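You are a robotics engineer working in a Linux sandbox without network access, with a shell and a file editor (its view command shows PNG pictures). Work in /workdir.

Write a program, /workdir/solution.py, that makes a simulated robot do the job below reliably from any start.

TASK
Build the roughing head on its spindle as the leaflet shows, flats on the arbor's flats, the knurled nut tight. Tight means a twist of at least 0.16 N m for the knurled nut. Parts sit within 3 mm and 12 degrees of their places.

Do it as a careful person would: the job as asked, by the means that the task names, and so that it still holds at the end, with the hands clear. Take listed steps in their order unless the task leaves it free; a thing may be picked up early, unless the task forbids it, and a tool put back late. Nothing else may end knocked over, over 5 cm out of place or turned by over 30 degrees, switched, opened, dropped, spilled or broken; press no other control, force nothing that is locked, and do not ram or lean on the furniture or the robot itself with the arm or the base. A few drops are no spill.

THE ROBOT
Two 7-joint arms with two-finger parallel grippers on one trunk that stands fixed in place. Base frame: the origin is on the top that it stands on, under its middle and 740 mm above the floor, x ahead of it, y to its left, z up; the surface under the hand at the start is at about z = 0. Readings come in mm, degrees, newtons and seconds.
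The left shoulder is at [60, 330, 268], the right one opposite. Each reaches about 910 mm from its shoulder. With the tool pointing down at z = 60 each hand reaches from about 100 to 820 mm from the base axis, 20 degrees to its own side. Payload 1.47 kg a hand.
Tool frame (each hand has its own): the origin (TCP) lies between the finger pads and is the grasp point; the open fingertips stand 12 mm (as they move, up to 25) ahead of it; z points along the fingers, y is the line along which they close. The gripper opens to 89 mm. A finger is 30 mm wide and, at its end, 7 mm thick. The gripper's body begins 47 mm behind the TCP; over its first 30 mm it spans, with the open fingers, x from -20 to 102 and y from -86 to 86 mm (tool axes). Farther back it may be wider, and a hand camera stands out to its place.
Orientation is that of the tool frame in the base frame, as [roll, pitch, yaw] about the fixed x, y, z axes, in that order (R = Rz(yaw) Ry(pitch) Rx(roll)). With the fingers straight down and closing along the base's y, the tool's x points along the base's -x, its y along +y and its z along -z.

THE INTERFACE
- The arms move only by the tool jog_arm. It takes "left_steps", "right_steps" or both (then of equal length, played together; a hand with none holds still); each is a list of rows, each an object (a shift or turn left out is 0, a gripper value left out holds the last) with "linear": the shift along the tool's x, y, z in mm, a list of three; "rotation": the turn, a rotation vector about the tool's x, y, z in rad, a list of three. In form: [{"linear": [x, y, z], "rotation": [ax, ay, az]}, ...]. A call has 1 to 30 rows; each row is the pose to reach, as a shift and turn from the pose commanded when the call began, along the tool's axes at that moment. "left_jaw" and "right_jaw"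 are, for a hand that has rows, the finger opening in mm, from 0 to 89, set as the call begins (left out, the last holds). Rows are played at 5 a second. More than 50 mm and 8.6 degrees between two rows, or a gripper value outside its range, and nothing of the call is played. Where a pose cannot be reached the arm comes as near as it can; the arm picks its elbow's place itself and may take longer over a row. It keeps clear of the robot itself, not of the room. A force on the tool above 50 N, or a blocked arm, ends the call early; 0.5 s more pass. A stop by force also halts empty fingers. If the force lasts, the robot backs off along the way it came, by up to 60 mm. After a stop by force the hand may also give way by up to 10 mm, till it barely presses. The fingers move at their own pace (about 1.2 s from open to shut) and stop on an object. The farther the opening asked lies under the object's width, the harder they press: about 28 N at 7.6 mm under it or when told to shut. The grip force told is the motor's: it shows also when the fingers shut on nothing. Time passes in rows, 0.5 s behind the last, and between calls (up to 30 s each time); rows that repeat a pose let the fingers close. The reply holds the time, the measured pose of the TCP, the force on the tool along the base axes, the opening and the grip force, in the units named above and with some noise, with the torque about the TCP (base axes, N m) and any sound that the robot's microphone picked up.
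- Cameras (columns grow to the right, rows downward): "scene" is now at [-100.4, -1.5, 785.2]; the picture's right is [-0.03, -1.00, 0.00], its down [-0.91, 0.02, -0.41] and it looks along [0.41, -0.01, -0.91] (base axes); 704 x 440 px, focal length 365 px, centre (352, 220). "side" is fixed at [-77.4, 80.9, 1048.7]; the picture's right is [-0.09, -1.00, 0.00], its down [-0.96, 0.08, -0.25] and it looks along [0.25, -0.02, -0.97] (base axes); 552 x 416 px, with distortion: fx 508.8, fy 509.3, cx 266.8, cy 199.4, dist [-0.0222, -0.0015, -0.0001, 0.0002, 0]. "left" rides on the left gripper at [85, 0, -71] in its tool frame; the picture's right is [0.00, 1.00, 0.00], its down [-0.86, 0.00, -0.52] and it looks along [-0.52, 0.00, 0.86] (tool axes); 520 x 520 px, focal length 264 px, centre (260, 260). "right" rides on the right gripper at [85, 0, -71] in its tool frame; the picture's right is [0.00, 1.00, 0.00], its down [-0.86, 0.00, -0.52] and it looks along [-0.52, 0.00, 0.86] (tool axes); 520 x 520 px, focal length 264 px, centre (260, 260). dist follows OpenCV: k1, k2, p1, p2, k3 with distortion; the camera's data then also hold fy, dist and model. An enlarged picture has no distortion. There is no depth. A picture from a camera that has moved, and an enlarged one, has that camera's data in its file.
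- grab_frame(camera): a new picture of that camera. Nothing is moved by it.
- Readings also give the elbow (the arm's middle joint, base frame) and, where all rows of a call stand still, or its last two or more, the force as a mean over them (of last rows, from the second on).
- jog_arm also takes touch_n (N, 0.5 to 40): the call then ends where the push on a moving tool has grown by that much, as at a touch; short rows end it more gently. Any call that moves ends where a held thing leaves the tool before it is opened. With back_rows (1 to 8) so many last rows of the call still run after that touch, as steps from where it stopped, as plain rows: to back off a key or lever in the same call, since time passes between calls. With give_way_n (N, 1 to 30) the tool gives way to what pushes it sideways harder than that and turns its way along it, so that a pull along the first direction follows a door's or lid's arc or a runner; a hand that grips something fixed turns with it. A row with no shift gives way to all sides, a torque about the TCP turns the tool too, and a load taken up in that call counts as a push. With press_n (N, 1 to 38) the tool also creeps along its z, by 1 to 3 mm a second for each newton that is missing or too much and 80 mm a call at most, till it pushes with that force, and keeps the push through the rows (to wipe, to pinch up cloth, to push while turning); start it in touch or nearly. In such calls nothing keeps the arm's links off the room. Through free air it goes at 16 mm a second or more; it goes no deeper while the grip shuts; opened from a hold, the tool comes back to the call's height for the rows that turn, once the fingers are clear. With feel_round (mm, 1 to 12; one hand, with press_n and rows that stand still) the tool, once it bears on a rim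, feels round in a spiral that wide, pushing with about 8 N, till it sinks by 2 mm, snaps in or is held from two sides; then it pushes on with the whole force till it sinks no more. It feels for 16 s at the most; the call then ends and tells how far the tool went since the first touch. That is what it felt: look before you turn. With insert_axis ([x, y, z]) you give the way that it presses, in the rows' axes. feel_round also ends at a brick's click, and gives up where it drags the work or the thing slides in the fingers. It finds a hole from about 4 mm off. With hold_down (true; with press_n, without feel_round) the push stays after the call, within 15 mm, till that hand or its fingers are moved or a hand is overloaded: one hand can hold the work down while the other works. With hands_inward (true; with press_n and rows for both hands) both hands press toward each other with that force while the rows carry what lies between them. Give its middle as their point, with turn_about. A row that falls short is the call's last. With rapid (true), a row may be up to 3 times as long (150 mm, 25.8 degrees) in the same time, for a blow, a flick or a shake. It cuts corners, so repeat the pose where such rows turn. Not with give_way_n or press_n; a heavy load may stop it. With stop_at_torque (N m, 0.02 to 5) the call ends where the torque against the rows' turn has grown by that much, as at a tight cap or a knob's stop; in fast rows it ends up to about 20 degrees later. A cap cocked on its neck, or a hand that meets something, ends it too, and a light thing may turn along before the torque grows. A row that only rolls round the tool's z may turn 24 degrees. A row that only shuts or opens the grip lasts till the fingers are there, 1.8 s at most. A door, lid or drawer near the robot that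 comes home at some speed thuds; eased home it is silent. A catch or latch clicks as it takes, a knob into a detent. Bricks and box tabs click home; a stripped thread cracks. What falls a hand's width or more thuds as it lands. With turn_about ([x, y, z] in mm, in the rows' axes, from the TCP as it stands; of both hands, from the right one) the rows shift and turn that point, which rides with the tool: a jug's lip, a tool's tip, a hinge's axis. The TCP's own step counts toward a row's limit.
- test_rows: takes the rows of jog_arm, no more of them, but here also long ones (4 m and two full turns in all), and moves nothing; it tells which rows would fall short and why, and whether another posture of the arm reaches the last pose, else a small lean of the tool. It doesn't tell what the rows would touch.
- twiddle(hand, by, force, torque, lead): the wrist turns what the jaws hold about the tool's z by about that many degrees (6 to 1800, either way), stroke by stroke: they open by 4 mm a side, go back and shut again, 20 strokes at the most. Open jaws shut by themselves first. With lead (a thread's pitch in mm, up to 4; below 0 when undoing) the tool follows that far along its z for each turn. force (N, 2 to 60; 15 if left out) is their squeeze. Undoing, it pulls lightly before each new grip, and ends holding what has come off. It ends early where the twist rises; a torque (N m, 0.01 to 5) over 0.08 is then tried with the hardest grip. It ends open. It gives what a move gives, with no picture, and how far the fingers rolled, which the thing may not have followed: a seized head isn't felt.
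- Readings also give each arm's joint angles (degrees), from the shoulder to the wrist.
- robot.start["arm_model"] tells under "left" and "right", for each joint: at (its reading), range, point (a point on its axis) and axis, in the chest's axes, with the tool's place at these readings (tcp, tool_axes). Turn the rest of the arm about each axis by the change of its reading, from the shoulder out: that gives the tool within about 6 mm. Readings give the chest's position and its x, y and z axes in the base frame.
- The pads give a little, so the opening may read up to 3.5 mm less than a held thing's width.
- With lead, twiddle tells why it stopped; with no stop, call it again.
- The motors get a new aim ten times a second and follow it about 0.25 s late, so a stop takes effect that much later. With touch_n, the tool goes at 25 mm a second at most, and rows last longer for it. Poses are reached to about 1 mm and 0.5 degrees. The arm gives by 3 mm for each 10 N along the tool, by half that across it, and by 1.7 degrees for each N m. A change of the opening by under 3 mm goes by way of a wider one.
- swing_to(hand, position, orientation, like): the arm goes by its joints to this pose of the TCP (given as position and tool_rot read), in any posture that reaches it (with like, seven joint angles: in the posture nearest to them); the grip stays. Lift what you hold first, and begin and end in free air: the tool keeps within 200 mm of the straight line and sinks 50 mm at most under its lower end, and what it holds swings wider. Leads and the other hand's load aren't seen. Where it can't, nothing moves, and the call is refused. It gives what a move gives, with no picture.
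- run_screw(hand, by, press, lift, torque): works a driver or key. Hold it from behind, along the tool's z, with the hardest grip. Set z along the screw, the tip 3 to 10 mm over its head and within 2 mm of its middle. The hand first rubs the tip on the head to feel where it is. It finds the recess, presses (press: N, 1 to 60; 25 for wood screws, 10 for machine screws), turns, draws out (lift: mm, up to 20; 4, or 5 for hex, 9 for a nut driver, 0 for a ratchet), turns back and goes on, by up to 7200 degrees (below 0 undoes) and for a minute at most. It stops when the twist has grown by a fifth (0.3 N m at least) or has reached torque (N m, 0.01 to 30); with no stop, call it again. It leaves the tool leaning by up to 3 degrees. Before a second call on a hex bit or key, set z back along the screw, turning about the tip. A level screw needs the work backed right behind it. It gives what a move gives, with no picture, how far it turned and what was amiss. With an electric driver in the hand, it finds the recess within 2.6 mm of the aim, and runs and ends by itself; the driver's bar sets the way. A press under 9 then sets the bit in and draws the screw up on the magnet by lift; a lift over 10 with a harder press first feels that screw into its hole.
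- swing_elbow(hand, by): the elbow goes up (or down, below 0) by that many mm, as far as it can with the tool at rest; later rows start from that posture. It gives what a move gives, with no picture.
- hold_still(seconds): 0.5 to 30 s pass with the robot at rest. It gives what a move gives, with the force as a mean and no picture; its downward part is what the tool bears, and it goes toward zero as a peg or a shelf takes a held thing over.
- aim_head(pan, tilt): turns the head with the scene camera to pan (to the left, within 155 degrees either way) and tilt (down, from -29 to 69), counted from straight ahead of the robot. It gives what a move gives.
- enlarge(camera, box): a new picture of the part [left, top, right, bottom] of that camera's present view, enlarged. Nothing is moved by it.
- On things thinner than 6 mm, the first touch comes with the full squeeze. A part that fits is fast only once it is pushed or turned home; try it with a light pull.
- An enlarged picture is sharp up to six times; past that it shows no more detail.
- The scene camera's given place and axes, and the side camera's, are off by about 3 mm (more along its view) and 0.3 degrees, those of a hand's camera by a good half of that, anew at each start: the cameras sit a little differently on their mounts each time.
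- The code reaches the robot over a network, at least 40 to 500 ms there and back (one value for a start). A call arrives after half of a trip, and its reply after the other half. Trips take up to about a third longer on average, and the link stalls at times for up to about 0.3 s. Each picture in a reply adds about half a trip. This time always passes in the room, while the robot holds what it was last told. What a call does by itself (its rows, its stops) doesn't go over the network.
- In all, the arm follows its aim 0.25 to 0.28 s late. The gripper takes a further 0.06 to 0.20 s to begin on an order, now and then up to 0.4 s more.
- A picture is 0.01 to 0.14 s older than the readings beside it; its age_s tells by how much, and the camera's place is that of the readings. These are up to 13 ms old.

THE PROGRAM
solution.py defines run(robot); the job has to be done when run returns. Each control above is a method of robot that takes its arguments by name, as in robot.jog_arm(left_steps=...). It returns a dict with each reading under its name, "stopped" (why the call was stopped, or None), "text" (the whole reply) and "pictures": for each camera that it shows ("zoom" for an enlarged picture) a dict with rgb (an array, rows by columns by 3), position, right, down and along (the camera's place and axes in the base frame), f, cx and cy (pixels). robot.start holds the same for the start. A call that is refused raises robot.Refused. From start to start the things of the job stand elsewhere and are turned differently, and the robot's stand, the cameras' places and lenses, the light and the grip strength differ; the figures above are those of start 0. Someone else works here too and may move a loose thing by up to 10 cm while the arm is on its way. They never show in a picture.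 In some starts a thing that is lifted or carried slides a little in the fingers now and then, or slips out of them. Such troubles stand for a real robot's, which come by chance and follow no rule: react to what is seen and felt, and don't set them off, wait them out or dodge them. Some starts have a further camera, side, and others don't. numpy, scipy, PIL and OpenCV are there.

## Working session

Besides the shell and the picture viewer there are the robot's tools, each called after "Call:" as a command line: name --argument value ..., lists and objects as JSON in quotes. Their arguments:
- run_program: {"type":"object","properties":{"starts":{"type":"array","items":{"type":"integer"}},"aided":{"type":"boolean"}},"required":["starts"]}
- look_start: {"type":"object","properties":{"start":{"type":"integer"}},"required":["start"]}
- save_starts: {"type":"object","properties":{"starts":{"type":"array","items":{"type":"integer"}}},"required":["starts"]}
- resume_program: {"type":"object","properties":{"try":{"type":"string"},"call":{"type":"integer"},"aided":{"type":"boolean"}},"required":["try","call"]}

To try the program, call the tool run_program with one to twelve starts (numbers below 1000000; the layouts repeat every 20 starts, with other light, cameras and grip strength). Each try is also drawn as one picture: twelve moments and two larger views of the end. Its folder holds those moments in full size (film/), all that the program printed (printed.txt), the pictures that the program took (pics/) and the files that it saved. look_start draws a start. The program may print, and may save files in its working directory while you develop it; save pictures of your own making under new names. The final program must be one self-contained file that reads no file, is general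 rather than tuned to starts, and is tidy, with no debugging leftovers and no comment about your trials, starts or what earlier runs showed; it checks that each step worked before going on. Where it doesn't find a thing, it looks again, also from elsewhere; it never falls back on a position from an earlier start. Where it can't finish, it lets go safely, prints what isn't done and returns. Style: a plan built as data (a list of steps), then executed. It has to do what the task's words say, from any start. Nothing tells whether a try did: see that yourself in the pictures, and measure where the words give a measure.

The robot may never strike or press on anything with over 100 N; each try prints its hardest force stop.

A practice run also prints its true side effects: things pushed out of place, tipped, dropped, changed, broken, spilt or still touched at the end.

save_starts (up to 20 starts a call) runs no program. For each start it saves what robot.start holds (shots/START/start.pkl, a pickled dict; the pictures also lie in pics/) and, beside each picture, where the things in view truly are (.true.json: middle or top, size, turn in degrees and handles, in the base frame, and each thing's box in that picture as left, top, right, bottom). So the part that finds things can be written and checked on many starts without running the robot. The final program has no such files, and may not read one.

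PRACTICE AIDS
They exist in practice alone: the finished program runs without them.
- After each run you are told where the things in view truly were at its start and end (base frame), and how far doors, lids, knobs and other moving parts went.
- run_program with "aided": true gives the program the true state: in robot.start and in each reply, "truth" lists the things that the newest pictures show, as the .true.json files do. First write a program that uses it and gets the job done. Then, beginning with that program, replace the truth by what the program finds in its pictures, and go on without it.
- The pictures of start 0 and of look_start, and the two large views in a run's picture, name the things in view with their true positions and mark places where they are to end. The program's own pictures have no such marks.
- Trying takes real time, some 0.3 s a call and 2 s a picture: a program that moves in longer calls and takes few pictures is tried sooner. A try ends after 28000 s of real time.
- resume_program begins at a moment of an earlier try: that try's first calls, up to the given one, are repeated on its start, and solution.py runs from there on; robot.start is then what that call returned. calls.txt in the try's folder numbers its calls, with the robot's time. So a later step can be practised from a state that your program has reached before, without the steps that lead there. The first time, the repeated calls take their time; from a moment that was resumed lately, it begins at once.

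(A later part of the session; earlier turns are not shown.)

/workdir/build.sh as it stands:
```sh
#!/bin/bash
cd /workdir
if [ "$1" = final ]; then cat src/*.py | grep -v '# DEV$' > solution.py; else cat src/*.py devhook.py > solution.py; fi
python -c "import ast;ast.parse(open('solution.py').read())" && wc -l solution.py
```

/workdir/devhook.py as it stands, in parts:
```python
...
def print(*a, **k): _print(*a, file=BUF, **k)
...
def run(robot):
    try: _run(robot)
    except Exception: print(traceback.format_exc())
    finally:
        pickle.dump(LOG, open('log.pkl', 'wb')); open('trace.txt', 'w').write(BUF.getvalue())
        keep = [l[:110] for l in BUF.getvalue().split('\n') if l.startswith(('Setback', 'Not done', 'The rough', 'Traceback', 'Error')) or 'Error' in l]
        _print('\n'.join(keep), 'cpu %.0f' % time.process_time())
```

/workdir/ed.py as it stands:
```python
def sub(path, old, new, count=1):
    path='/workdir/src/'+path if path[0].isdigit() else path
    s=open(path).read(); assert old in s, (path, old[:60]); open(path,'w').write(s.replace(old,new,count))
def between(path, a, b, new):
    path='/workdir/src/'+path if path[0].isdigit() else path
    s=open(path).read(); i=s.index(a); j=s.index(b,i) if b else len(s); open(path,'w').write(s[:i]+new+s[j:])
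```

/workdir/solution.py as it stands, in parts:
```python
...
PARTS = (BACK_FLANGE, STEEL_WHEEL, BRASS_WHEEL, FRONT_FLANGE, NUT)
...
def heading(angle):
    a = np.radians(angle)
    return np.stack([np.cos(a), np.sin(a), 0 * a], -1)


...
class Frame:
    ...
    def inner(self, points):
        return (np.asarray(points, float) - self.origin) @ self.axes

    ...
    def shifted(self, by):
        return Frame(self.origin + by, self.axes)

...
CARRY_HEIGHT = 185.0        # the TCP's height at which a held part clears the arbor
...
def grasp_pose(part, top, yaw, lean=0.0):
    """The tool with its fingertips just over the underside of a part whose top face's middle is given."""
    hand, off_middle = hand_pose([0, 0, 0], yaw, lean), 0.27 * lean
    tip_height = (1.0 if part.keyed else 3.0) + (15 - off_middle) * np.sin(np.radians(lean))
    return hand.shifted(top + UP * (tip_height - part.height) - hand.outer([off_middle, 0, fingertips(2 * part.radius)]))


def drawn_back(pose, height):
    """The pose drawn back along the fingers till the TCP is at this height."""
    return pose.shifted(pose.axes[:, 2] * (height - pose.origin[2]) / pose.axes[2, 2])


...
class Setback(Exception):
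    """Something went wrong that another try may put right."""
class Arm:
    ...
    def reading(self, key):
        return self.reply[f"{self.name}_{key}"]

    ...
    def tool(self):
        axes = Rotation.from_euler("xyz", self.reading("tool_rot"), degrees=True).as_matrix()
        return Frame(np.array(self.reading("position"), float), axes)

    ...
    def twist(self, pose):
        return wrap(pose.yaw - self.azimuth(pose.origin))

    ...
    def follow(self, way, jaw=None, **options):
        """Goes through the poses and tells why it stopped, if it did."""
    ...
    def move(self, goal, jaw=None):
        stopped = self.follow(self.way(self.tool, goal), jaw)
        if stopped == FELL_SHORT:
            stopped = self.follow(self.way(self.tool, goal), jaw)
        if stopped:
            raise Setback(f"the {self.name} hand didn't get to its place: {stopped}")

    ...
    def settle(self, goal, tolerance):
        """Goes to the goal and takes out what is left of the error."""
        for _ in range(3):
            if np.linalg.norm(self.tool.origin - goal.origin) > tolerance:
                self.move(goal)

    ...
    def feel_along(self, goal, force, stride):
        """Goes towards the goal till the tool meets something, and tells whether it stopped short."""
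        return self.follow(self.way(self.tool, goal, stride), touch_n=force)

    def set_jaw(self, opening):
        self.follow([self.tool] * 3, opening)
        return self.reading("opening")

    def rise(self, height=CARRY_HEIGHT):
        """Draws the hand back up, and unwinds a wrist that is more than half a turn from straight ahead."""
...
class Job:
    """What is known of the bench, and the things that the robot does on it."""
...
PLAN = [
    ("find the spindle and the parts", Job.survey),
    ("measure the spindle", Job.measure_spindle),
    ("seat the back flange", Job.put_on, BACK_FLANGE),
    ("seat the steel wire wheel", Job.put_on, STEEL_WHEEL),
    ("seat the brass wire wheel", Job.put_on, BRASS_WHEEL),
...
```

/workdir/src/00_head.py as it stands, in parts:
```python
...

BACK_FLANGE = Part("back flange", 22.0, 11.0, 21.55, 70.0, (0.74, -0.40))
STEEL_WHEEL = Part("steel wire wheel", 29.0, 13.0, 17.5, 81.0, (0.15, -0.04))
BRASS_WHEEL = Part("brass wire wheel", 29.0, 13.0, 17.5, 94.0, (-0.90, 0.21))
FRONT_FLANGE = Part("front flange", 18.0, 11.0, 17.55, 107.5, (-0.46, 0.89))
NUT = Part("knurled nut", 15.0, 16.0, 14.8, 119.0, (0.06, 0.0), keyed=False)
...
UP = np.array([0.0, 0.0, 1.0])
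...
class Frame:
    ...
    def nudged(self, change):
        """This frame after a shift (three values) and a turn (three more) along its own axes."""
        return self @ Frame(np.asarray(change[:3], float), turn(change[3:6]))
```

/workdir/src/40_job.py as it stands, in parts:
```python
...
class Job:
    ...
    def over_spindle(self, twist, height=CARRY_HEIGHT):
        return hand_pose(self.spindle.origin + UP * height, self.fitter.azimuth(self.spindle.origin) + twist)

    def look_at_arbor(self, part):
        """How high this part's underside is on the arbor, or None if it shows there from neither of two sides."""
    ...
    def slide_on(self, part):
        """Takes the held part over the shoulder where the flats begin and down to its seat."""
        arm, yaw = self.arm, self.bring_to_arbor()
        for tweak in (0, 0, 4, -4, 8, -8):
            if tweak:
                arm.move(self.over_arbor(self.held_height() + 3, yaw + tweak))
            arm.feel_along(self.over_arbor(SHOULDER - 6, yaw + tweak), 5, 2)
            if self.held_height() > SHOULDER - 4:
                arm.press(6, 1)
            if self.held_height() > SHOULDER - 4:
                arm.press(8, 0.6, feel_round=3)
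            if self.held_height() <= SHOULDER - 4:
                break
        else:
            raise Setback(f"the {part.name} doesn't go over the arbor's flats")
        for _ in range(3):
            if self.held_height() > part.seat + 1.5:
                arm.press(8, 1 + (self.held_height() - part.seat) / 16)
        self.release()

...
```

```bash
cd /workdir; cat > bias.py <<'E'
import re,glob,sys,numpy as np
np.set_printoptions(suppress=True,precision=2,linewidth=170)
def vec(s): return np.array([float(x) for x in s.split()])
R=[]
for f in sorted(sum([glob.glob(f'runs/{a}_*/trace.txt') for a in sys.argv[1:]],[])):
    L=open(f).read().split('\n'); held=None
    for l in L:
        if 'SPINDLE#' in l: sp=vec(re.findall(r'\[([^\]]*)\]',l)[2]); rows=[]
        if 'FIT#' in l: name=l.split()[1]
        m=re.match(r'\s+held \[([^\]]*)\] was \[([^\]]*)\] dyaw (\S+)',l)
        if m: held,was=vec(m[1]),vec(m[2]); last=None
        if l.startswith('Setback'): held=None
        m=re.match(r'\s*[\d.]+ ([lr]) n\d+ (.*?)\[([^\]]*)\] tw(-?\d+) e\[[^\]]*\] F\[([^\]]*)\]',l)
        if m and held is not None:
            if 'press' in m[2] and (name!='knurled' or ' n20 ' not in l): last=m
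            if 'jaw' in m[2] and last:
                m=last; p=vec(m[3]); F=vec(m[5]); base=np.array([60,330 if m[1]=='l' else -330]); yaw=np.arctan2(*(p[:2]-base)[::-1])+np.radians(int(m[4]))
                X=np.array([np.cos(yaw),np.sin(yaw)]); Y=np.array([X[1],-X[0]]); d=sp[:2]-p[:2]; o=np.array([d@X,d@Y])
                seat={'back':81,'steel':94,'brass':107,'front':118.5,'knurled':142.5}[name]
                R.append((f,name,held[:2]-o,was[:2]-o,held[2]-(p[2]-seat),held[2]-was[2],sp[3:],np.array([F[:2]@X,F[:2]@Y]))); held=None
for n in ('back','steel','brass','front','knurled'):
    Q=[r for r in R if r[1]==n]
    print(n,len(Q),'held err',np.mean([r[2] for r in Q],0),np.std([r[2] for r in Q],0),'was err',np.mean([r[3] for r in Q],0),np.std([r[3] for r in Q],0),'z err %.2f %.2f'%(np.median([r[4] for r in Q]),np.std([r[4] for r in Q])),'dz med %.2f'%np.median([r[5] for r in Q]),'F',np.mean([r[7] for r in Q],0))
for f in sorted({r[0] for r in R}):
    Q=[r for r in R if r[0]==f]; print(f[5:17],np.array([r[2][0] for r in Q]),np.mean([r[2] for r in Q],0),'z',np.median([r[4] for r in Q]).round(1),Q[0][6][:4])
E
python bias.py 016 017
```

```text
back 19 held err [-0.42 -0.06] [0.96 0.78] was err [0.04 0.11] [0.75 0.81] z err 0.68 1.16 dz med 0.59 F [-1.81  0.3 ]
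steel 17 held err [ 0.13 -0.03] [0.56 0.53] was err [-0.25 -0.16] [0.53 0.49] z err -0.39 0.59 dz med -0.06 F [-1.52  0.1 ]
brass 18 held err [ 0.04 -0.12] [0.6  0.78] was err [-0.13 -0.07] [0.48 0.76] z err 0.04 0.51 dz med 0.10 F [-1.28 -0.37]
front 18 held err [-0.77  0.06] [0.77 0.6 ] was err [-0.26 -0.02] [0.66 0.75] z err 0.96 1.29 dz med 0.48 F [-1.92 -0.59]
knurled 18 held err [ 0.16 -0.01] [1.07 0.51] was err [0.05 0.11] [1.12 0.7 ] z err 0.24 0.80 dz med -0.12 F [-0.59 -0.29]
016_start1/t [-0.99  0.67 -0.07 -1.21 -0.5 ] [-0.42  0.17] z 1.4 [0.41 0.63 3.67 0.09]
016_start10/ [-1.36  0.13 -0.8  -1.9  -0.99] [-0.98 -0.26] z 0.6 [-0.89  0.13  2.86  0.25]
016_start4/t [0.4] [ 0.4  -0.11] z -0.1 [-0.07  1.62  2.    0.15]
016_start5/t [-1.45 -0.35 -0.11 -1.    0.04] [-0.57 -0.16] z 1.0 [0.73 2.66 1.75 0.26]
016_start6/t [-1.08  0.38  1.08 -0.03  0.86] [ 0.24 -0.68] z 0.4 [ 0.01  2.72 -1.63  0.22]
016_start7/t [-2.4  -1.16 -1.11 -2.74 -1.33] [-1.75  0.12] z 0.7 [-0.2   2.28  2.97  0.33]
016_start8/t [-0.43  0.25 -0.09 -1.1   0.75] [-0.12 -0.68] z 0.1 [ 0.38  1.46 -5.15  0.14]
016_start9/t [0.55 0.08 0.89 0.29 0.05] [0.37 0.37] z 0.0 [-0.72  2.19 -1.25  0.13]
017_start10/ [-0.59  0.02 -0.24 -1.17 -0.06] [-0.41 -0.  ] z 0.1 [-0.98  0.24  3.02  0.26]
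017_start11/ [-0.59 -0.12 -0.06 -0.24 -0.48] [-0.3  -0.01] z -0.4 [-1.29  3.04  1.83  0.07]
017_start12/ [ 2.27  0.43  0.56 -0.21 -0.48] [0.51 1.08] z 0.1 [0.24 1.04 0.35 0.4 ]
017_start13/ [-0.02 -0.3   0.64  0.01 -0.44] [-0.02  0.17] z 0.8 [-0.55 -0.11 -0.08  0.23]
017_start14/ [ 0.13  1.2   0.04 -0.03  1.1 ] [ 0.49 -0.51] z -0.7 [-1.68 -1.03  2.48  0.28]
017_start15/ [-1.24 -0.3   0.09 -0.98 -0.04] [-0.49  0.43] z 0.3 [-0.91 -0.08  2.48  0.31]
017_start16/ [ 0.05 -0.11 -0.97 -1.18] [-0.55 -0.03] z 2.2 [0.55 0.94 1.6  0.25]
017_start17/ [-0.64  0.01 -0.5  -0.25  0.47] [-0.18  0.22] z -0.1 [-0.94 -0.15  2.45  0.18]
017_start18/ [ 0.09  1.3  -0.79 -0.16  1.97] [ 0.48 -1.15] z 0.2 [ 0.19  0.94 -1.47  0.26]
017_start19/ [-0.79  0.19  0.29 -0.6   0.02] [-0.18  0.59] z -0.6 [-0.19  1.27  3.23  0.12]
017_start4/t [ 0.08 -0.14  0.94 -1.64  3.03] [ 0.45 -0.26] z -0.1 [-0.03  1.6   2.12  0.15]
```

```bash
cd /workdir; grep -ho 'heard: [a-z, ]*' runs/01[5-7]_*/trace.txt | sort | uniq -c; grep -h twidd runs/017_*/trace.txt | sed 's/.*lead=1.25//' | cut -c1-150 | head -40
python - <<'E'
from ed import *
sub('00_head.py','22.0, 11.0, 21.55,','22.0, 11.0, 21.43,')
sub('00_head.py','18.0, 11.0, 17.55,','18.0, 11.0, 17.4,')
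sub('40_job.py','feel_round=3','feel_round=4',2)
E
cat > exp_tight.py <<'E'

def _probe(job):
    arm = job.fitter; h = job.look_at_arbor(NUT)
    g = grasp_pose(NUT, job.spindle.origin + UP * (h + 16), job.over_spindle(0).yaw)
    arm.move(drawn_back(g, CARRY_HEIGHT), 46); arm.feel_along(g, 7, 8); arm.settle(g, 0.6); arm.set_jaw(0)
    out = []
    for way, n in ((1, 5), (-1, 22)):
        for k in range(n):
            p = arm.tool.nudged([0, 0, 0, 0, 0, way * (1.0 if k < 12 else 3.0)]); arm.follow([p] * 4)
            out.append('%.1f:%.2f' % (arm.twist(arm.tool), arm.reading('torque')[2]))
            if way > 0 and abs(arm.reading('torque')[2]) > 0.26: break
        out.append('|')
    _print('PROBE', *out); arm.set_jaw(50); arm.rise()
PLAN.insert(-1, ('probe', _probe))
E
./build.sh; cat exp_tight.py >> solution.py
```

```text
      7 heard: thud
 [346.3 148.7 150.3] tw154 F[0 1 0] T0.01 o44.7 fingers rolled: 1150.0 strokes: 7
 [346.7 148.6 148. ] tw-67 F[0 0 0] T-0.01 o44.0 the twist at the wrist rose to the torque asked for fingers rolled: 877.0 strokes: 7
 [290.3 -99.9 151.3] tw155 F[0 0 0] T0.01 o45.0 fingers rolled: 1150.0 strokes: 7
 [289.9 -100.1 147.1] tw-65 F[0 0 0] T-0.01 o41.8 the twist at the wrist rose to the torque asked for fingers rolled: 882.0 strokes: 7
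 [290. -100.2 149.7] tw-146 F[0 0 -1] T0.00 o45.0 fingers rolled: 1090.0 strokes: 7
 [289.9 -100.2 146.4] tw22 F[0 0 0] T0.01 o44.6 the twist at the wrist rose to the torque asked for fingers rolled: 914.0 strokes: 8
 [339.4 -150.2 149.2] tw155 F[0 -1 1] T-0.02 o45.5 fingers rolled: 1150.0 strokes: 7
 [339.7 -149.9 147.6] tw-55 F[0 0 0] T0.01 o42.0 the twist at the wrist rose to the torque asked for fingers rolled: 856.0 strokes: 7
 [275.9 77.7 150.9] tw-156 F[0 0 0] T-0.01 o45.2 fingers rolled: 1100.0 strokes: 7
 [275.7 77.7 146.7] tw12 F[1 -1 0] T0.02 o42.2 the twist at the wrist rose to the torque asked for fingers rolled: 923.0 strokes: 8
 [346.5 -148.7 151.6] tw154 F[0 0 0] T-0.02 o45.3 fingers rolled: 1150.0 strokes: 7
 [346.3 -148.4 147. ] tw-68 F[0 0 -1] T0.00 o43.2 the twist at the wrist rose to the torque asked for fingers rolled: 883.0 strokes: 7
 [346. -148.7 150.8] tw164 F[0 0 -1] T-0.03 o45.2 fingers rolled: 1140.0 strokes: 7
 [347.2 -148.9 147.5] tw-67 F[0 0 0] T0.00 o42.1 the twist at the wrist rose to the torque asked for fingers rolled: 883.0 strokes: 7
 [290.3 -100. 150.1] tw154 F[0 0 0] T0.03 o45.1 fingers rolled: 1150.0 strokes: 7
 [290. -99.9 145. ] tw-55 F[0 0 0] T-0.01 o42.8 the twist at the wrist rose to the torque asked for fingers rolled: 855.0 strokes: 7
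 [290. 199.7 150.6] tw144 F[1 -1 0] T-0.01 o45.6 fingers rolled: 1160.0 strokes: 7
 [290.1 200.5 147.6] tw-66 F[0 0 0] T0.01 o45.0 the twist at the wrist rose to the torque asked for fingers rolled: 868.0 strokes: 7
 [339.7 -200. 150.5] tw164 F[0 0 0] T-0.02 o43.1 fingers rolled: 1140.0 strokes: 7
 [340.4 -201.1 147.2] tw-90 F[1 0 -1] T0.02 o45.2 the twist at the wrist rose to the torque asked for fingers rolled: 899.0 strokes: 7
 [240.2 -99.9 150.2] tw-146 F[-1 0 -1] T-0.02 o45.4 fingers rolled: 1090.0 strokes: 7
 [239.7 -99.7 146.8] tw-96 F[0 0 0] T0.01 o44.1 the twist at the wrist rose to the torque asked for fingers rolled: 874.0 strokes: 7
1295 solution.py
```

Call:
run_program --starts '[7,3]'

```text
start 7: the program ran to its end; ended at 432 s after 174 calls; force stops 0; side effects: none; picture: runs/018_start7/film.png
truly, at the start (base frame, mm): back flange middle [368.0, -148.0, 6.0], turned -80.0 degrees; steel wire wheel middle [175.0, -212.0, 7.0], turned -146.0 degrees; brass wire wheel middle [377.0, 12.0, 7.0], turned 29.0 degrees; front flange middle [296.0, -245.0, 6.0], turned 79.0 degrees; knurled nut middle [402.0, -264.0, 8.0], turned 151.0 degrees; leaflet middle [551.0, -32.0, 133.0], turned -92.0 degrees; parts bin middle [600.0, -550.0, 35.0], turned -87.0 degrees
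truly, at the end (base frame, mm): back flange middle [290.0, -99.0, 76.0], turned -90.0 degrees; steel wire wheel middle [290.0, -100.0, 88.0], turned -91.0 degrees; brass wire wheel middle [290.0, -99.0, 101.0], turned 91.0 degrees; front flange middle [290.0, -100.0, 113.0], turned 86.0 degrees; knurled nut middle [290.0, -100.0, 127.0], turned -26.0 degrees
PROBE -0.5:0.28 | 0.1:0.08 1.2:0.06 2.3:0.06 2.8:-0.13 3.8:-0.27 4.6:-0.29 5.7:-0.22 6.7:-0.25 7.6:-0.21 8.7:-0.23 9.8:-0.22 10.7:-0.24 13.7:-0.24 16.7:-0.15 19.9:-0.16 22.8:-0.08 25.9:-0.06 28.9:-0.03 32.2:0.00 35.0:-0.02 38.0:-0.04 40.9:-0.01 |
The roughing head is built and its nut is tight. cpu 40

start 3: the program ran to its end; ended at 453 s after 197 calls; force stops 0; side effects: none; picture: runs/018_start3/film.png
truly, at the start (base frame, mm): back flange middle [177.0, -43.0, 6.0], turned 96.0 degrees; steel wire wheel middle [183.0, -317.0, 7.0], turned 165.0 degrees; brass wire wheel middle [306.0, -275.0, 7.0], turned 12.0 degrees; front flange middle [222.0, -194.0, 6.0], turned -11.0 degrees; knurled nut middle [421.0, -320.0, 8.0], turned -33.0 degrees; leaflet middle [531.0, 5.0, 133.0], turned -106.0 degrees; parts bin middle [600.0, -550.0, 35.0], turned -87.0 degrees
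truly, at the end (base frame, mm): back flange middle [290.0, -99.0, 76.0], turned 85.0 degrees; steel wire wheel middle [290.0, -99.0, 88.0], turned -89.0 degrees; brass wire wheel middle [290.0, -99.0, 101.0], turned 91.0 degrees; front flange middle [290.0, -99.0, 113.0], turned 91.0 degrees; knurled nut middle [290.0, -100.0, 127.0], turned 108.0 degrees
PROBE -0.5:0.31 | -0.1:-0.08 0.8:-0.08 1.7:-0.06 3.2:-0.04 4.1:0.01 4.9:0.01 6.3:0.02 6.9:0.03 8.1:0.10 9.3:0.06 10.1:0.15 11.4:0.14 13.4:-0.26 16.7:-0.25 19.5:-0.25 22.7:-0.23 25.8:-0.22 28.6:-0.16 31.8:-0.17 34.7:-0.14 37.6:-0.11 40.8:-0.04 |
The roughing head is built and its nut is tight. cpu 43
```

```bash
cd /workdir; cat > exp_drop.py <<'E'

_mh = Job.measure_held; _dropped = set()
def _drop(self):
    part = self.held[0]; arm = self.arm
    if part not in _dropped:
        _dropped.add(part)
        rng = np.random.default_rng(int(abs(sum(self.robot.start['left_ft_force']) * 1000) + abs(self.robot.start['left_position'][1]) * 10) + PARTS.index(part) + SEED)
        r, a = rng.choice(RADII), rng.uniform(0, 360)
        arm.move(arm.tool.shifted(r * heading(a))); arm.set_jaw(2 * part.radius + 10); arm.set_jaw(2 * part.radius - 12)
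        rep = self.robot.grab_frame(camera='scene'); rep2 = self.robot.grab_frame(camera=arm.name)
        def things(t): return t['things'] if isinstance(t, dict) else t
        T = {t['name']: t for q in (rep, rep2) for t in things(q.get('truth', []))}; t = T.get(part.name)
        print('DROP', part.name[:5], 'r%d a%d' % (r, a), t and (self.spindle.inner(t['centre']).round(), t['tilt']))
        raise Setback('forced')
    return _mh(self)
Job.measure_held = _drop
del PLAN[-2]
E
sed -i "s/l.startswith(('Setback',/l.startswith(('DROP', 'Setback',/; s/if l.startswith/if 'forced' not in l and l.startswith/" devhook.py
./build.sh; (cat exp_drop.py; echo "SEED = 0; RADII = [0, 2, 4, 8, 15, 25, 35, 50, 65]") >> solution.py
```

```text
1295 solution.py
```

Call:
run_program --starts '[21,22,25,27,29,32,37,39]' --aided true

```text
start 21: the program ran to its end; ended at 416 s after 251 calls; force stops 0; side effects: rh steel was dropped, not set down; rh nut was dropped, not set down; rh brass was dropped, not set down; picture: runs/019_start21/film.png
truly, at the start (base frame, mm): back flange middle [88.0, -201.0, 6.0], turned 109.0 degrees; steel wire wheel middle [336.0, -212.0, 7.0], turned -30.0 degrees; brass wire wheel middle [179.0, 22.0, 7.0], turned -161.0 degrees; front flange middle [237.0, -293.0, 6.0], turned -162.0 degrees; knurled nut middle [144.0, -125.0, 8.0], turned -66.0 degrees; leaflet middle [522.0, -48.0, 133.0], turned -88.0 degrees; parts bin middle [550.0, -600.0, 35.0], turned -87.0 degrees
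truly, at the end (base frame, mm): back flange middle [240.0, -149.0, 76.0], turned 90.0 degrees; steel wire wheel middle [240.0, -150.0, 88.0], turned -90.0 degrees; brass wire wheel middle [240.0, -150.0, 101.0], turned -92.0 degrees; front flange middle [240.0, -150.0, 113.0], turned -91.0 degrees; knurled nut middle [240.0, -150.0, 134.0], turned 14.0 degrees
DROP back  r25 a296 (array([-157., -111.,    6.]), 0)
DROP steel r8 a9 (array([ -13., -118.,    7.]), 180)
DROP brass r65 a342 (array([-23., -81.,   7.]), 0)
DROP front r8 a84 (array([209.,  -1.,   6.]), 0)
DROP knurl r25 a314 (array([-154.,  -47.,    8.]), 0)
The roughing head is built and its nut is tight. cpu 63

start 22: the program ran to its end; ended at 401 s after 691 calls; force stops 0; side effects: rh steel was dropped, not set down; rh brass was dropped, not set down; picture: runs/019_start22/film.png
truly, at the start (base frame, mm): back flange middle [373.0, -53.0, 6.0], turned -94.0 degrees; steel wire wheel middle [342.0, -282.0, 7.0], turned -32.0 degrees; brass wire wheel middle [164.0, -134.0, 7.0], turned 104.0 degrees; front flange middle [283.0, -492.0, 6.0], turned -8.0 degrees; knurled nut middle [386.0, -464.0, 8.0], turned -155.0 degrees; leaflet middle [570.0, -42.0, 133.0], turned -86.0 degrees
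truly, at the end (base frame, mm): back flange middle [290.0, -150.0, 76.0], turned -91.0 degrees; steel wire wheel middle [290.0, -149.0, 88.0], turned 88.0 degrees; brass wire wheel middle [-128.0, -186.0, 7.0], turned 81.0 degrees; front flange middle [283.0, -492.0, 6.0], turned -8.0 degrees; knurled nut middle [386.0, -464.0, 8.0], turned -155.0 degrees
DROP back  r2 a256 (array([ 1.,  1., 76.]), 0)
DROP steel r35 a301 (array([-178., -123.,    7.]), 0)
DROP brass r35 a212 (array([-49., 400.,   7.]), 180)
Setback: the fingers didn't get down round the brass wire wheel
Setback: the right hand didn't get to its place: stopped in row 3 (right hand): the arm was blocked (forearm o
Not done: seat the brass wire wheel; seat the front flange; start the knurled nut; take the hands clear cpu 72

start 25: the program ran to its end; ended at 615 s after 658 calls; force stops 0; side effects: rh brass was dropped, not set down; rh nut was dropped, not set down; rh steel was dropped, not set down; picture: runs/019_start25/film.png
truly, at the start (base frame, mm): back flange middle [407.0, -42.0, 6.0], turned 157.0 degrees; steel wire wheel middle [190.0, 14.0, 7.0], turned 25.0 degrees; brass wire wheel middle [231.0, 161.0, 7.0], turned 44.0 degrees; front flange middle [185.0, -159.0, 6.0], turned -76.0 degrees; knurled nut middle [258.0, -324.0, 8.0], turned -42.0 degrees; leaflet middle [587.0, -104.0, 133.0], turned -85.0 degrees
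truly, at the end (base frame, mm): back flange middle [290.0, -100.0, 76.0], turned -92.0 degrees; steel wire wheel middle [290.0, -100.0, 88.0], turned 90.0 degrees; brass wire wheel middle [290.0, -100.0, 101.0], turned -88.0 degrees; front flange middle [290.0, -100.0, 113.0], turned -93.0 degrees; knurled nut middle [243.0, -166.0, 13.0], turned 176.0 degrees
DROP back  r35 a111 (array([130., -45.,   6.]), 180)
DROP steel r8 a286 (array([-135.,  -67.,    7.]), 180)
DROP brass r35 a36 (array([  15., -149.,    7.]), 180)
Setback: the fingers didn't get hold of the front flange
DROP front r50 a115 (array([151.,  27.,   6.]), 0)
DROP knurl r8 a311 (array([-66.,  48.,  13.]), 154)
Setback: row 13 steps farther than a row can; nothing moved
Setback: row 13 steps farther than a row can; nothing moved
Setback: row 22 steps farther than a row can; nothing moved
Setback: row 21 steps farther than a row can; nothing moved
Setback: row 12 steps farther than a row can; nothing moved
Setback: no hand gets a clear view of the knurled nut
Setback: no hand gets a clear view of the knurled nut
Not done: start the knurled nut; take the hands clear cpu 149

start 27: the program ran to its end; ended at 706 s after 383 calls; force stops 0; side effects: none; picture: runs/019_start27/film.png
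truly, at the start (base frame, mm): back flange middle [368.0, -148.0, 6.0], turned -80.0 degrees; steel wire wheel middle [175.0, -212.0, 7.0], turned -146.0 degrees; brass wire wheel middle [377.0, 12.0, 7.0], turned 29.0 degrees; front flange middle [296.0, -245.0, 6.0], turned 79.0 degrees; knurled nut middle [402.0, -264.0, 8.0], turned 151.0 degrees; leaflet middle [551.0, -32.0, 133.0], turned -92.0 degrees
truly, at the end (base frame, mm): back flange middle [290.0, -100.0, 76.0], turned -88.0 degrees; steel wire wheel middle [404.0, -88.0, 7.0], turned 153.0 degrees; brass wire wheel middle [377.0, 12.0, 7.0], turned 29.0 degrees; front flange middle [296.0, -245.0, 6.0], turned 79.0 degrees; knurled nut middle [402.0, -264.0, 8.0], turned 151.0 degrees
DROP back  r65 a221 (array([ 20., 170.,   6.]), 180)
DROP steel r50 a325 (array([  12., -115.,    7.]), 0)
Setback: no hand gets a clear view of the steel wire wheel
Setback: row 11 steps farther than a row can; nothing moved
Setback: row 11 steps farther than a row can; nothing moved
Setback: the right hand didn't get to its place: the arm fell short
Setback: the right hand didn't get to its place: the arm fell short
Setback: the right hand didn't get to its place: the arm fell short
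Setback: the right hand didn't get to its place: the arm fell short
Setback: the right hand didn't get to its place: the arm fell short
Not done: seat the steel wire wheel; seat the brass wire wheel; seat the front flange; start the knurled nut;  cpu 137

start 29: the program ran to its end; ended at 516 s after 321 calls; force stops 0; side effects: rh steel was dropped, not set down; rh brass was dropped, not set down; picture: runs/019_start29/film.png
truly, at the start (base frame, mm): back flange middle [246.0, 129.0, 6.0], turned -106.0 degrees; steel wire wheel middle [318.0, -13.0, 7.0], turned 31.0 degrees; brass wire wheel middle [136.0, 2.0, 7.0], turned -6.0 degrees; front flange middle [95.0, -173.0, 6.0], turned 160.0 degrees; knurled nut middle [287.0, -449.0, 8.0], turned 35.0 degrees; leaflet middle [536.0, 38.0, 133.0], turned -87.0 degrees; parts bin middle [550.0, -550.0, 35.0], turned -87.0 degrees
truly, at the end (base frame, mm): 
DROP back  r2 a321 (array([ 0., -0., 76.]), 0)
DROP steel r8 a9 (array([ 22., -97.,   7.]), 180)
DROP brass r65 a309 (array([-156., -136.,    7.]), 0)
DROP front r25 a65 (array([169., -59.,   6.]), 180)
DROP knurl r2 a142 (array([ 3., 84.,  8.]), 180)
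Setback: the knurled nut doesn't show in the fingers
Setback: the knurled nut doesn't show in the fingers
Setback: the knurled nut doesn't show in the fingers
Setback: the knurled nut doesn't show in the fingers
Setback: the knurled nut doesn't show in the fingers
Setback: the knurled nut doesn't show in the fingers
Setback: the knurled nut doesn't show in the fingers
Not done: start the knurled nut; take the hands clear cpu 75

start 32: the program ran to its end; ended at 1114 s after 663 calls; force stops 0; side effects: none; picture: runs/019_start32/film.png
truly, at the start (base frame, mm): back flange middle [285.0, 28.0, 6.0], turned -134.0 degrees; steel wire wheel middle [400.0, -319.0, 7.0], turned -82.0 degrees; brass wire wheel middle [395.0, -228.0, 7.0], turned -165.0 degrees; front flange middle [386.0, -59.0, 6.0], turned -175.0 degrees; knurled nut middle [205.0, -204.0, 8.0], turned 123.0 degrees; leaflet middle [573.0, -86.0, 133.0], turned -87.0 degrees
truly, at the end (base frame, mm): back flange middle [137.0, -311.0, 6.0], turned 47.0 degrees; steel wire wheel middle [400.0, -319.0, 7.0], turned -82.0 degrees; brass wire wheel middle [395.0, -228.0, 7.0], turned -165.0 degrees; front flange middle [386.0, -59.0, 6.0], turned -175.0 degrees; knurled nut middle [205.0, -204.0, 8.0], turned 124.0 degrees
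DROP back  r15 a242 (array([-212.,  154.,    6.]), 180)
Setback: the back flange is nowhere to be seen
Setback: the fingers didn't get down round the back flange
Setback: the fingers didn't get down round the back flange
Setback: the back flange is nowhere to be seen
Setback: no hand gets a clear view of the back flange
Setback: the back flange is nowhere to be seen
Setback: the fingers didn't get down round the back flange
Not done: seat the back flange; seat the steel wire wheel; seat the brass wire wheel; seat the front flange; s cpu 368

start 37: the program ran to its end; ended at 1918 s after 997 calls; force stops 0; side effects: none; picture: runs/019_start37/film.png
truly, at the start (base frame, mm): back flange middle [129.0, -135.0, 6.0], turned -33.0 degrees; steel wire wheel middle [243.0, -307.0, 7.0], turned 76.0 degrees; brass wire wheel middle [200.0, 49.0, 7.0], turned 32.0 degrees; front flange middle [297.0, 88.0, 6.0], turned 22.0 degrees; knurled nut middle [377.0, -147.0, 8.0], turned 13.0 degrees; leaflet middle [556.0, -75.0, 133.0], turned -83.0 degrees
truly, at the end (base frame, mm): back flange middle [469.0, -145.0, 21.0], turned -127.0 degrees; steel wire wheel middle [243.0, -307.0, 7.0], turned 76.0 degrees; brass wire wheel middle [200.0, 49.0, 7.0], turned 32.0 degrees; front flange middle [297.0, 88.0, 6.0], turned 22.0 degrees; knurled nut middle [377.0, -147.0, 8.0], turned 13.0 degrees
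DROP back  r2 a346 (array([ -45., -179.,   21.]), 56)
Setback: the back flange is nowhere to be seen
Setback: the back flange is nowhere to be seen
Setback: the back flange is nowhere to be seen
Setback: the back flange is nowhere to be seen
Setback: the back flange is nowhere to be seen
Setback: the back flange is nowhere to be seen
Setback: the back flange is nowhere to be seen
Not done: seat the back flange; seat the steel wire wheel; seat the brass wire wheel; seat the front flange; s cpu 634

start 39: the program ran to its end; ended at 710 s after 478 calls; force stops 0; side effects: rh brass was dropped, not set down; rh steel was dropped, not set down; rh nut was dropped, not set down; picture: runs/019_start39/film.png
truly, at the start (base frame, mm): back flange middle [322.0, 104.0, 6.0], turned -121.0 degrees; steel wire wheel middle [480.0, -168.0, 7.0], turned -105.0 degrees; brass wire wheel middle [219.0, -104.0, 7.0], turned -149.0 degrees; front flange middle [400.0, -396.0, 6.0], turned -178.0 degrees; knurled nut middle [199.0, -203.0, 8.0], turned -52.0 degrees; leaflet middle [638.0, -130.0, 133.0], turned -87.0 degrees
truly, at the end (base frame, mm): back flange middle [340.0, -199.0, 76.0], turned 90.0 degrees; steel wire wheel middle [340.0, -200.0, 88.0], turned -90.0 degrees; brass wire wheel middle [340.0, -200.0, 101.0], turned 90.0 degrees; front flange middle [340.0, -200.0, 113.0], turned -89.0 degrees; knurled nut middle [340.0, -200.0, 134.0], turned -158.0 degrees
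DROP back  r65 a285 (array([-163.,    9.,    6.]), 180)
DROP steel r65 a166 (array([16., 69., 11.]), 9)
DROP brass r65 a255 (array([-79.,  16.,  11.]), 170)
DROP front r50 a220 (array([-31.,  71.,   6.]), 180)
DROP knurl r8 a138 (array([ 43., 227.,   8.]), 0)
Setback: no hand gets a clear view of the knurled nut
Setback: no hand gets a clear view of the knurled nut
The roughing head is built and its nut is tight. cpu 125
```

```bash
cd /workdir && ls && wc -l src/*.py && cat build.sh && cat src/00_head.py src/10_view.py src/12_parts.py
```

```text
base.py
bias.py
brief.sh
build.sh
dev.py
devhook.py
ed.py
exp_drop.py
exp_tight.py
fit0.py
kin.py
ld.py
pics
runs
sheet.py
shots
showT.py
solution.py
src
src_v1
start0
t.py
t10.py
t2.py
t3.py
t4.py
t5.py
t6.py
t7.py
t8.py
t9.py
v
  105 src/00_head.py
  102 src/10_view.py
   63 src/12_parts.py
   78 src/14_edges.py
  120 src/16_fit.py
   94 src/20_room.py
  157 src/30_arm.py
  473 src/40_job.py
   31 src/50_run.py
 1223 total
#!/bin/bash
cd /workdir
if [ "$1" = final ]; then cat src/*.py | grep -v '# DEV$' > solution.py; else cat src/*.py devhook.py > solution.py; fi
python -c "import ast;ast.parse(open('solution.py').read())" && wc -l solution.py
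"""Builds the roughing head on its spindle: two flanges, two wire wheels and the knurled nut.

Lengths are in mm, angles in degrees, and places in the base frame unless a name says otherwise.
"""
from dataclasses import dataclass
from itertools import product

import cv2
import numpy as np
from scipy.optimize import least_squares
from scipy.spatial.transform import Rotation


# ------------------------------------------------------------------ the job

@dataclass(frozen=True)
class Part:
    name: str
    radius: float
    height: float
    face: float     # radius of the flat top face
    seat: float     # height of its underside in the finished head
    tint: tuple     # its blueness and redness against the table
    keyed: bool = True      # its bore has the two flats


BACK_FLANGE = Part("back flange", 22.0, 11.0, 21.43, 70.0, (0.74, -0.40))
STEEL_WHEEL = Part("steel wire wheel", 29.0, 13.0, 17.5, 81.0, (0.15, -0.04))
BRASS_WHEEL = Part("brass wire wheel", 29.0, 13.0, 17.5, 94.0, (-0.90, 0.21))
FRONT_FLANGE = Part("front flange", 18.0, 11.0, 17.4, 107.5, (-0.46, 0.89))
NUT = Part("knurled nut", 15.0, 16.0, 14.8, 119.0, (0.06, 0.0), keyed=False)
PARTS = (BACK_FLANGE, STEEL_WHEEL, BRASS_WHEEL, FRONT_FLANGE, NUT)


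# ------------------------------------------------------------------ geometry

UP = np.array([0.0, 0.0, 1.0])


def wrap(angle, period=360.0):
    return (angle + period / 2) % period - period / 2


def heading(angle):
    a = np.radians(angle)
    return np.stack([np.cos(a), np.sin(a), 0 * a], -1)


def bearing(vector):
    return np.degrees(np.arctan2(vector[1], vector[0]))


def turn(rotvec):
    return Rotation.from_rotvec(rotvec, degrees=True).as_matrix()


def at_height(point, z):
    return np.array([point[0], point[1], z], float)


def apart(a, b):
    """Distance on the table."""
    return float(np.hypot(a[0] - b[0], a[1] - b[1]))


def within(points, place, radius):
    return np.hypot(points[..., 0] - place[0], points[..., 1] - place[1]) < radius


@dataclass
class Frame:
    origin: np.ndarray
    axes: np.ndarray

    @staticmethod
    def level(point, yaw):
        return Frame(np.array(point, float), turn(UP * yaw))

    @property
    def yaw(self):
        return bearing(self.axes[:, 0])

    def outer(self, points):
        return self.origin + np.asarray(points, float) @ self.axes.T

    def inner(self, points):
        return (np.asarray(points, float) - self.origin) @ self.axes

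    def __matmul__(self, other):
        return Frame(self.outer(other.origin), self.axes @ other.axes)

    def inverse(self):
        return Frame(-self.origin @ self.axes, self.axes.T)

    def shifted(self, by):
        return Frame(self.origin + by, self.axes)

    def resembles(self, other, distance, angle):
        turned = np.degrees(Rotation.from_matrix(self.axes.T @ other.axes).magnitude())
        return np.linalg.norm(self.origin - other.origin) < distance and turned < angle

    def nudged(self, change):
        """This frame after a shift (three values) and a turn (three more) along its own axes."""
        return self @ Frame(np.asarray(change[:3], float), turn(change[3:6]))


# ------------------------------------------------------------------ pictures

class View:
    """A picture with the camera that took it."""

    def __init__(self, picture, mount=np.zeros(6)):
        self.rgb = np.asarray(picture["rgb"], np.uint8)
        self.f, self.centre = picture["f"], np.array([picture["cx"], picture["cy"]]) - 0.5
        axes = np.column_stack([picture["right"], picture["down"], picture["along"]])
        self.told = Frame(np.array(picture["position"], float), Rotation.from_matrix(axes).as_matrix())
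        self.camera = self.told.nudged(mount)
        self.smooth = cv2.GaussianBlur(self.rgb.astype(np.float32), (0, 0), 0.7)
        self.log = np.log(self.smooth + 8.0)

    def pixels(self, points, camera=None):
        local = (camera or self.camera).inner(points)
        return self.centre + self.f * local[..., :2] / np.maximum(local[..., 2:], 1e-3)

    def shows(self, pixels, margin=1.0):
        size = np.array(self.rgb.shape[1::-1]) - 1 - margin
        return np.all((pixels >= margin) & (pixels <= size), -1)

    def colours(self, points):
        """Log colours at a 2-D array of points, and which of them lie in the picture."""
        pixels = np.clip(self.pixels(points), -9.0, 9999.0).astype(np.float32)
        return cv2.remap(self.log, pixels, None, cv2.INTER_LINEAR, borderMode=cv2.BORDER_REPLICATE), self.shows(pixels)


def table_grid(xs, ys, z):
    x, y = np.meshgrid(xs, ys, indexing="ij")
    return np.stack([x, y, np.full_like(x, z)], -1)


# Patterns are lists of (x, y, z, r, g, b): a spot in the thing's own frame and its rough colour.
PAPER, INK, NAVY, METAL = (200, 200, 200), (70, 70, 72), (32, 33, 52), (150, 148, 148)
BOARD_LEAN, BOARD_HALF_WIDTH, BOARD_TOP, BOARD_DEPTH = 28.0, 210.0, 265.0, 193.0


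def on_board(across, up, colour):
    lean = np.radians(BOARD_LEAN)
    return (up * np.sin(lean), -across, up * np.cos(lean), *colour)


LEAFLET_PATTERN = np.array(
    [on_board(*spot) for spot in (
        (-150, 190, (50, 50, 60)), (-64, 210, (35, 60, 110)), (-38, 210, (35, 60, 110)), (49, 231, INK),
        (149, 231, (150, 105, 40)), (-150, 80, (135, 40, 40)), (-150, 25, (165, 145, 95)), (-50, 81, (110, 110, 108)),
        (-50, 35, (180, 115, 115)), (50, 57, (50, 50, 60)), (50, 100, (115, 70, 40)), (115, 70, (115, 110, 105)),
        (187, 70, (115, 110, 105)), (150, 54, (150, 105, 45)), (150, 86, (150, 105, 45)), (-114, 131, (135, 40, 40)))]
    + [on_board(across, up, PAPER) for across in (-190, -108, -88, -8, 14, 90) for up in (95, 235)]
    + [on_board(across, up, PAPER) for across, up in (
        (-150, 125), (-60, 120), (-100, 40), (-5, 25), (90, 20), (150, 20), (150, 118), (-195, 50), (110, 235), (190, 235))])

SPINDLE_PATTERN = np.array(
    [(x, y, 35, *NAVY) for x in (-28, 28) for y in (-24, -12, 12, 24)]
    + [(x, y, 35, *NAVY) for x in (-18, 18) for y in (-25, 25)]
    + [(*(18 * heading(a)[:2]), 60, *METAL) for a in range(0, 360, 45)]
    + [(x, y, 6, *METAL) for x in (-52, -44, 44, 52) for y in (-18, 0, 18)]
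    + [(x, y, 6, *METAL) for x in (-30, -10, 10, 30) for y in (-40, 40)], float)


def find_pattern(views, pattern, xs, ys, yaws, count=1):
    """The places where a pattern fits best, as (score, frame); each view adds its correlation."""
    step = xs[1] - xs[0]
    pad = int(np.hypot(pattern[:, 0], pattern[:, 1]).max() / step) + 2
    wide = [np.arange(-pad, len(axis) + pad) * step + axis[0] for axis in (xs, ys)]
    wanted = np.log(pattern[:, 3:] + 8.0)
    wanted = (wanted - wanted.mean(0)).astype(np.float32)
    scores = np.zeros((len(yaws), len(xs), len(ys)), np.float32)
    for view in views:
        layers = {z: view.colours(table_grid(*wide, z)) for z in set(pattern[:, 2])}
        for score, yaw in zip(scores, yaws):
            total = squares = product = seen = 0
            cells = np.rint(pattern[:, :3] @ turn(UP * yaw).T / step).astype(int) + pad
            for (i, j, _), z, colour in zip(cells, pattern[:, 2], wanted):
                window = np.s_[i:i + len(xs), j:j + len(ys)]
                found = layers[z][0][window]
                total, squares, product = total + found, squares + found * found, product + found * colour
                seen = seen + layers[z][1][window]
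            spread = (squares - total * total / len(pattern)).sum(-1) + 0.1 * len(pattern)
            match = product.sum(-1) / np.sqrt(spread * (wanted ** 2).sum())
            score += np.where(seen > 0.7 * len(pattern), np.maximum(match, 0) ** 3, 0)
    best = []
    for _ in range(count):
        k, i, j = np.unravel_index(scores.argmax(), scores.shape)
        best.append((float(scores[k, i, j]), Frame.level([xs[i], ys[j], 0], yaws[k])))
        scores[:, max(i - 10, 0):i + 11, max(j - 10, 0):j + 11] = 0
    return best


def find_leaflet(views):
    """The middle of the leaflet's foot, with x pointing into the board."""
    return find_pattern(views, LEAFLET_PATTERN, np.arange(250, 720, 6.0), np.arange(-450, 450, 6.0),
                        np.arange(-78, 79, 3.0))[0]


def find_spindles(views):
    """Likely places of the spindle, with x along its plate and so along the arbor's flats."""
    return find_pattern(views, SPINDLE_PATTERN, np.arange(100, 600, 4.0), np.arange(-500, 500, 4.0),
                        np.arange(0, 180, 10.0), count=3)


SIGHT_STEP, SIGHT_HEIGHT = 2.0, 11.0


def ring(layer, radius, count=12):
    """The layer as seen from each cell at `count` points on a circle round it."""
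    reach = int(radius / SIGHT_STEP) + 1
    wide = cv2.copyMakeBorder(layer, reach, reach, reach, reach, cv2.BORDER_REPLICATE)
    cells = np.rint(heading(np.arange(count) * 360 / count)[:, :2] * radius / SIGHT_STEP).astype(int) + reach
    return np.array([wide[i:i + layer.shape[0], j:j + layer.shape[1]] for i, j in cells])


def shades(colours):
    """Lightness, blueness and redness of log colours."""
    r, g, b = np.moveaxis(colours, -1, 0)
    return (r + g + b) / 3, b - (r + g) / 2, r - g


def table_contrast(view, xs, ys):
    """How the picture, laid on the table, differs from the table round about, and where it shows the table."""
    colours, seen = view.colours(table_grid(xs, ys, SIGHT_HEIGHT))
    small = np.clip((colours[::3, ::3] - 2.0) * 70, 0, 255).astype(np.uint8)
    table = cv2.resize(cv2.medianBlur(np.ascontiguousarray(small), 25), colours.shape[1::-1]) / np.float32(70) + 2.0
    return shades(colours - table), seen


def likeness(part, light, blue, red):
    """For each cell, from 0 to 1: how much it looks like the middle of this part."""
    def quantile(layer, radius, rank):
        return np.sort(ring(layer, radius), 0)[rank]

    off_tint = np.hypot(blue - part.tint[0], red - part.tint[1]) / (0.1 + 0.3 * np.hypot(*part.tint))
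    coloured = np.exp(-quantile(off_tint, 0.65 * part.radius, 8) ** 2)
    not_table = np.hypot(np.hypot(blue, red) * 3, light)
    bore = quantile(light, 10, 2) - cv2.erode(cv2.blur(light, (2, 2)), np.ones((2, 2)))
    if part.keyed:
        body = np.clip(quantile(not_table, 0.8 * part.radius, 1) / 0.55, 0, 1) ** 2
        bore = np.clip(0.3 + bore / 0.5, 0, 1)
        around = quantile(not_table, part.radius + 14, 6)
    else:
        body = np.clip(quantile(not_table, 11, 4) / 0.25, 0.3, 1)
        bore = np.clip(bore / 0.7, 0, 1)
        around = quantile(not_table, part.radius + 10, 7)
    return coloured * body * bore * np.exp(-(around / 0.4) ** 2)


def sight_parts(views, parts, ruled_out, hidden, area=(-120, 700, -700, 700)):
    """For each part its likeliest place on the table, as (score, place)."""
    xs, ys = np.arange(*area[:2], SIGHT_STEP), np.arange(*area[2:], SIGHT_STEP)
    grid = table_grid(xs, ys, 0.0)
    scores = {part: 0 for part in parts}
    for view in views:
        contrast, seen = table_contrast(view, xs, ys)
        seen &= ~hidden(view, grid)
        for part in parts:
            score = likeness(part, *contrast) * seen
            scores[part] = scores[part] + cv2.dilate(score, np.ones((3, 3))) + 0.1 * score
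    found = {}
    for part, score in scores.items():
        score = cv2.blur(score, (3, 3)) * ~ruled_out(part, grid)
        cell = np.unravel_index(score.argmax(), score.shape)
        found[part] = (float(score[cell]), grid[cell])
    return found
```

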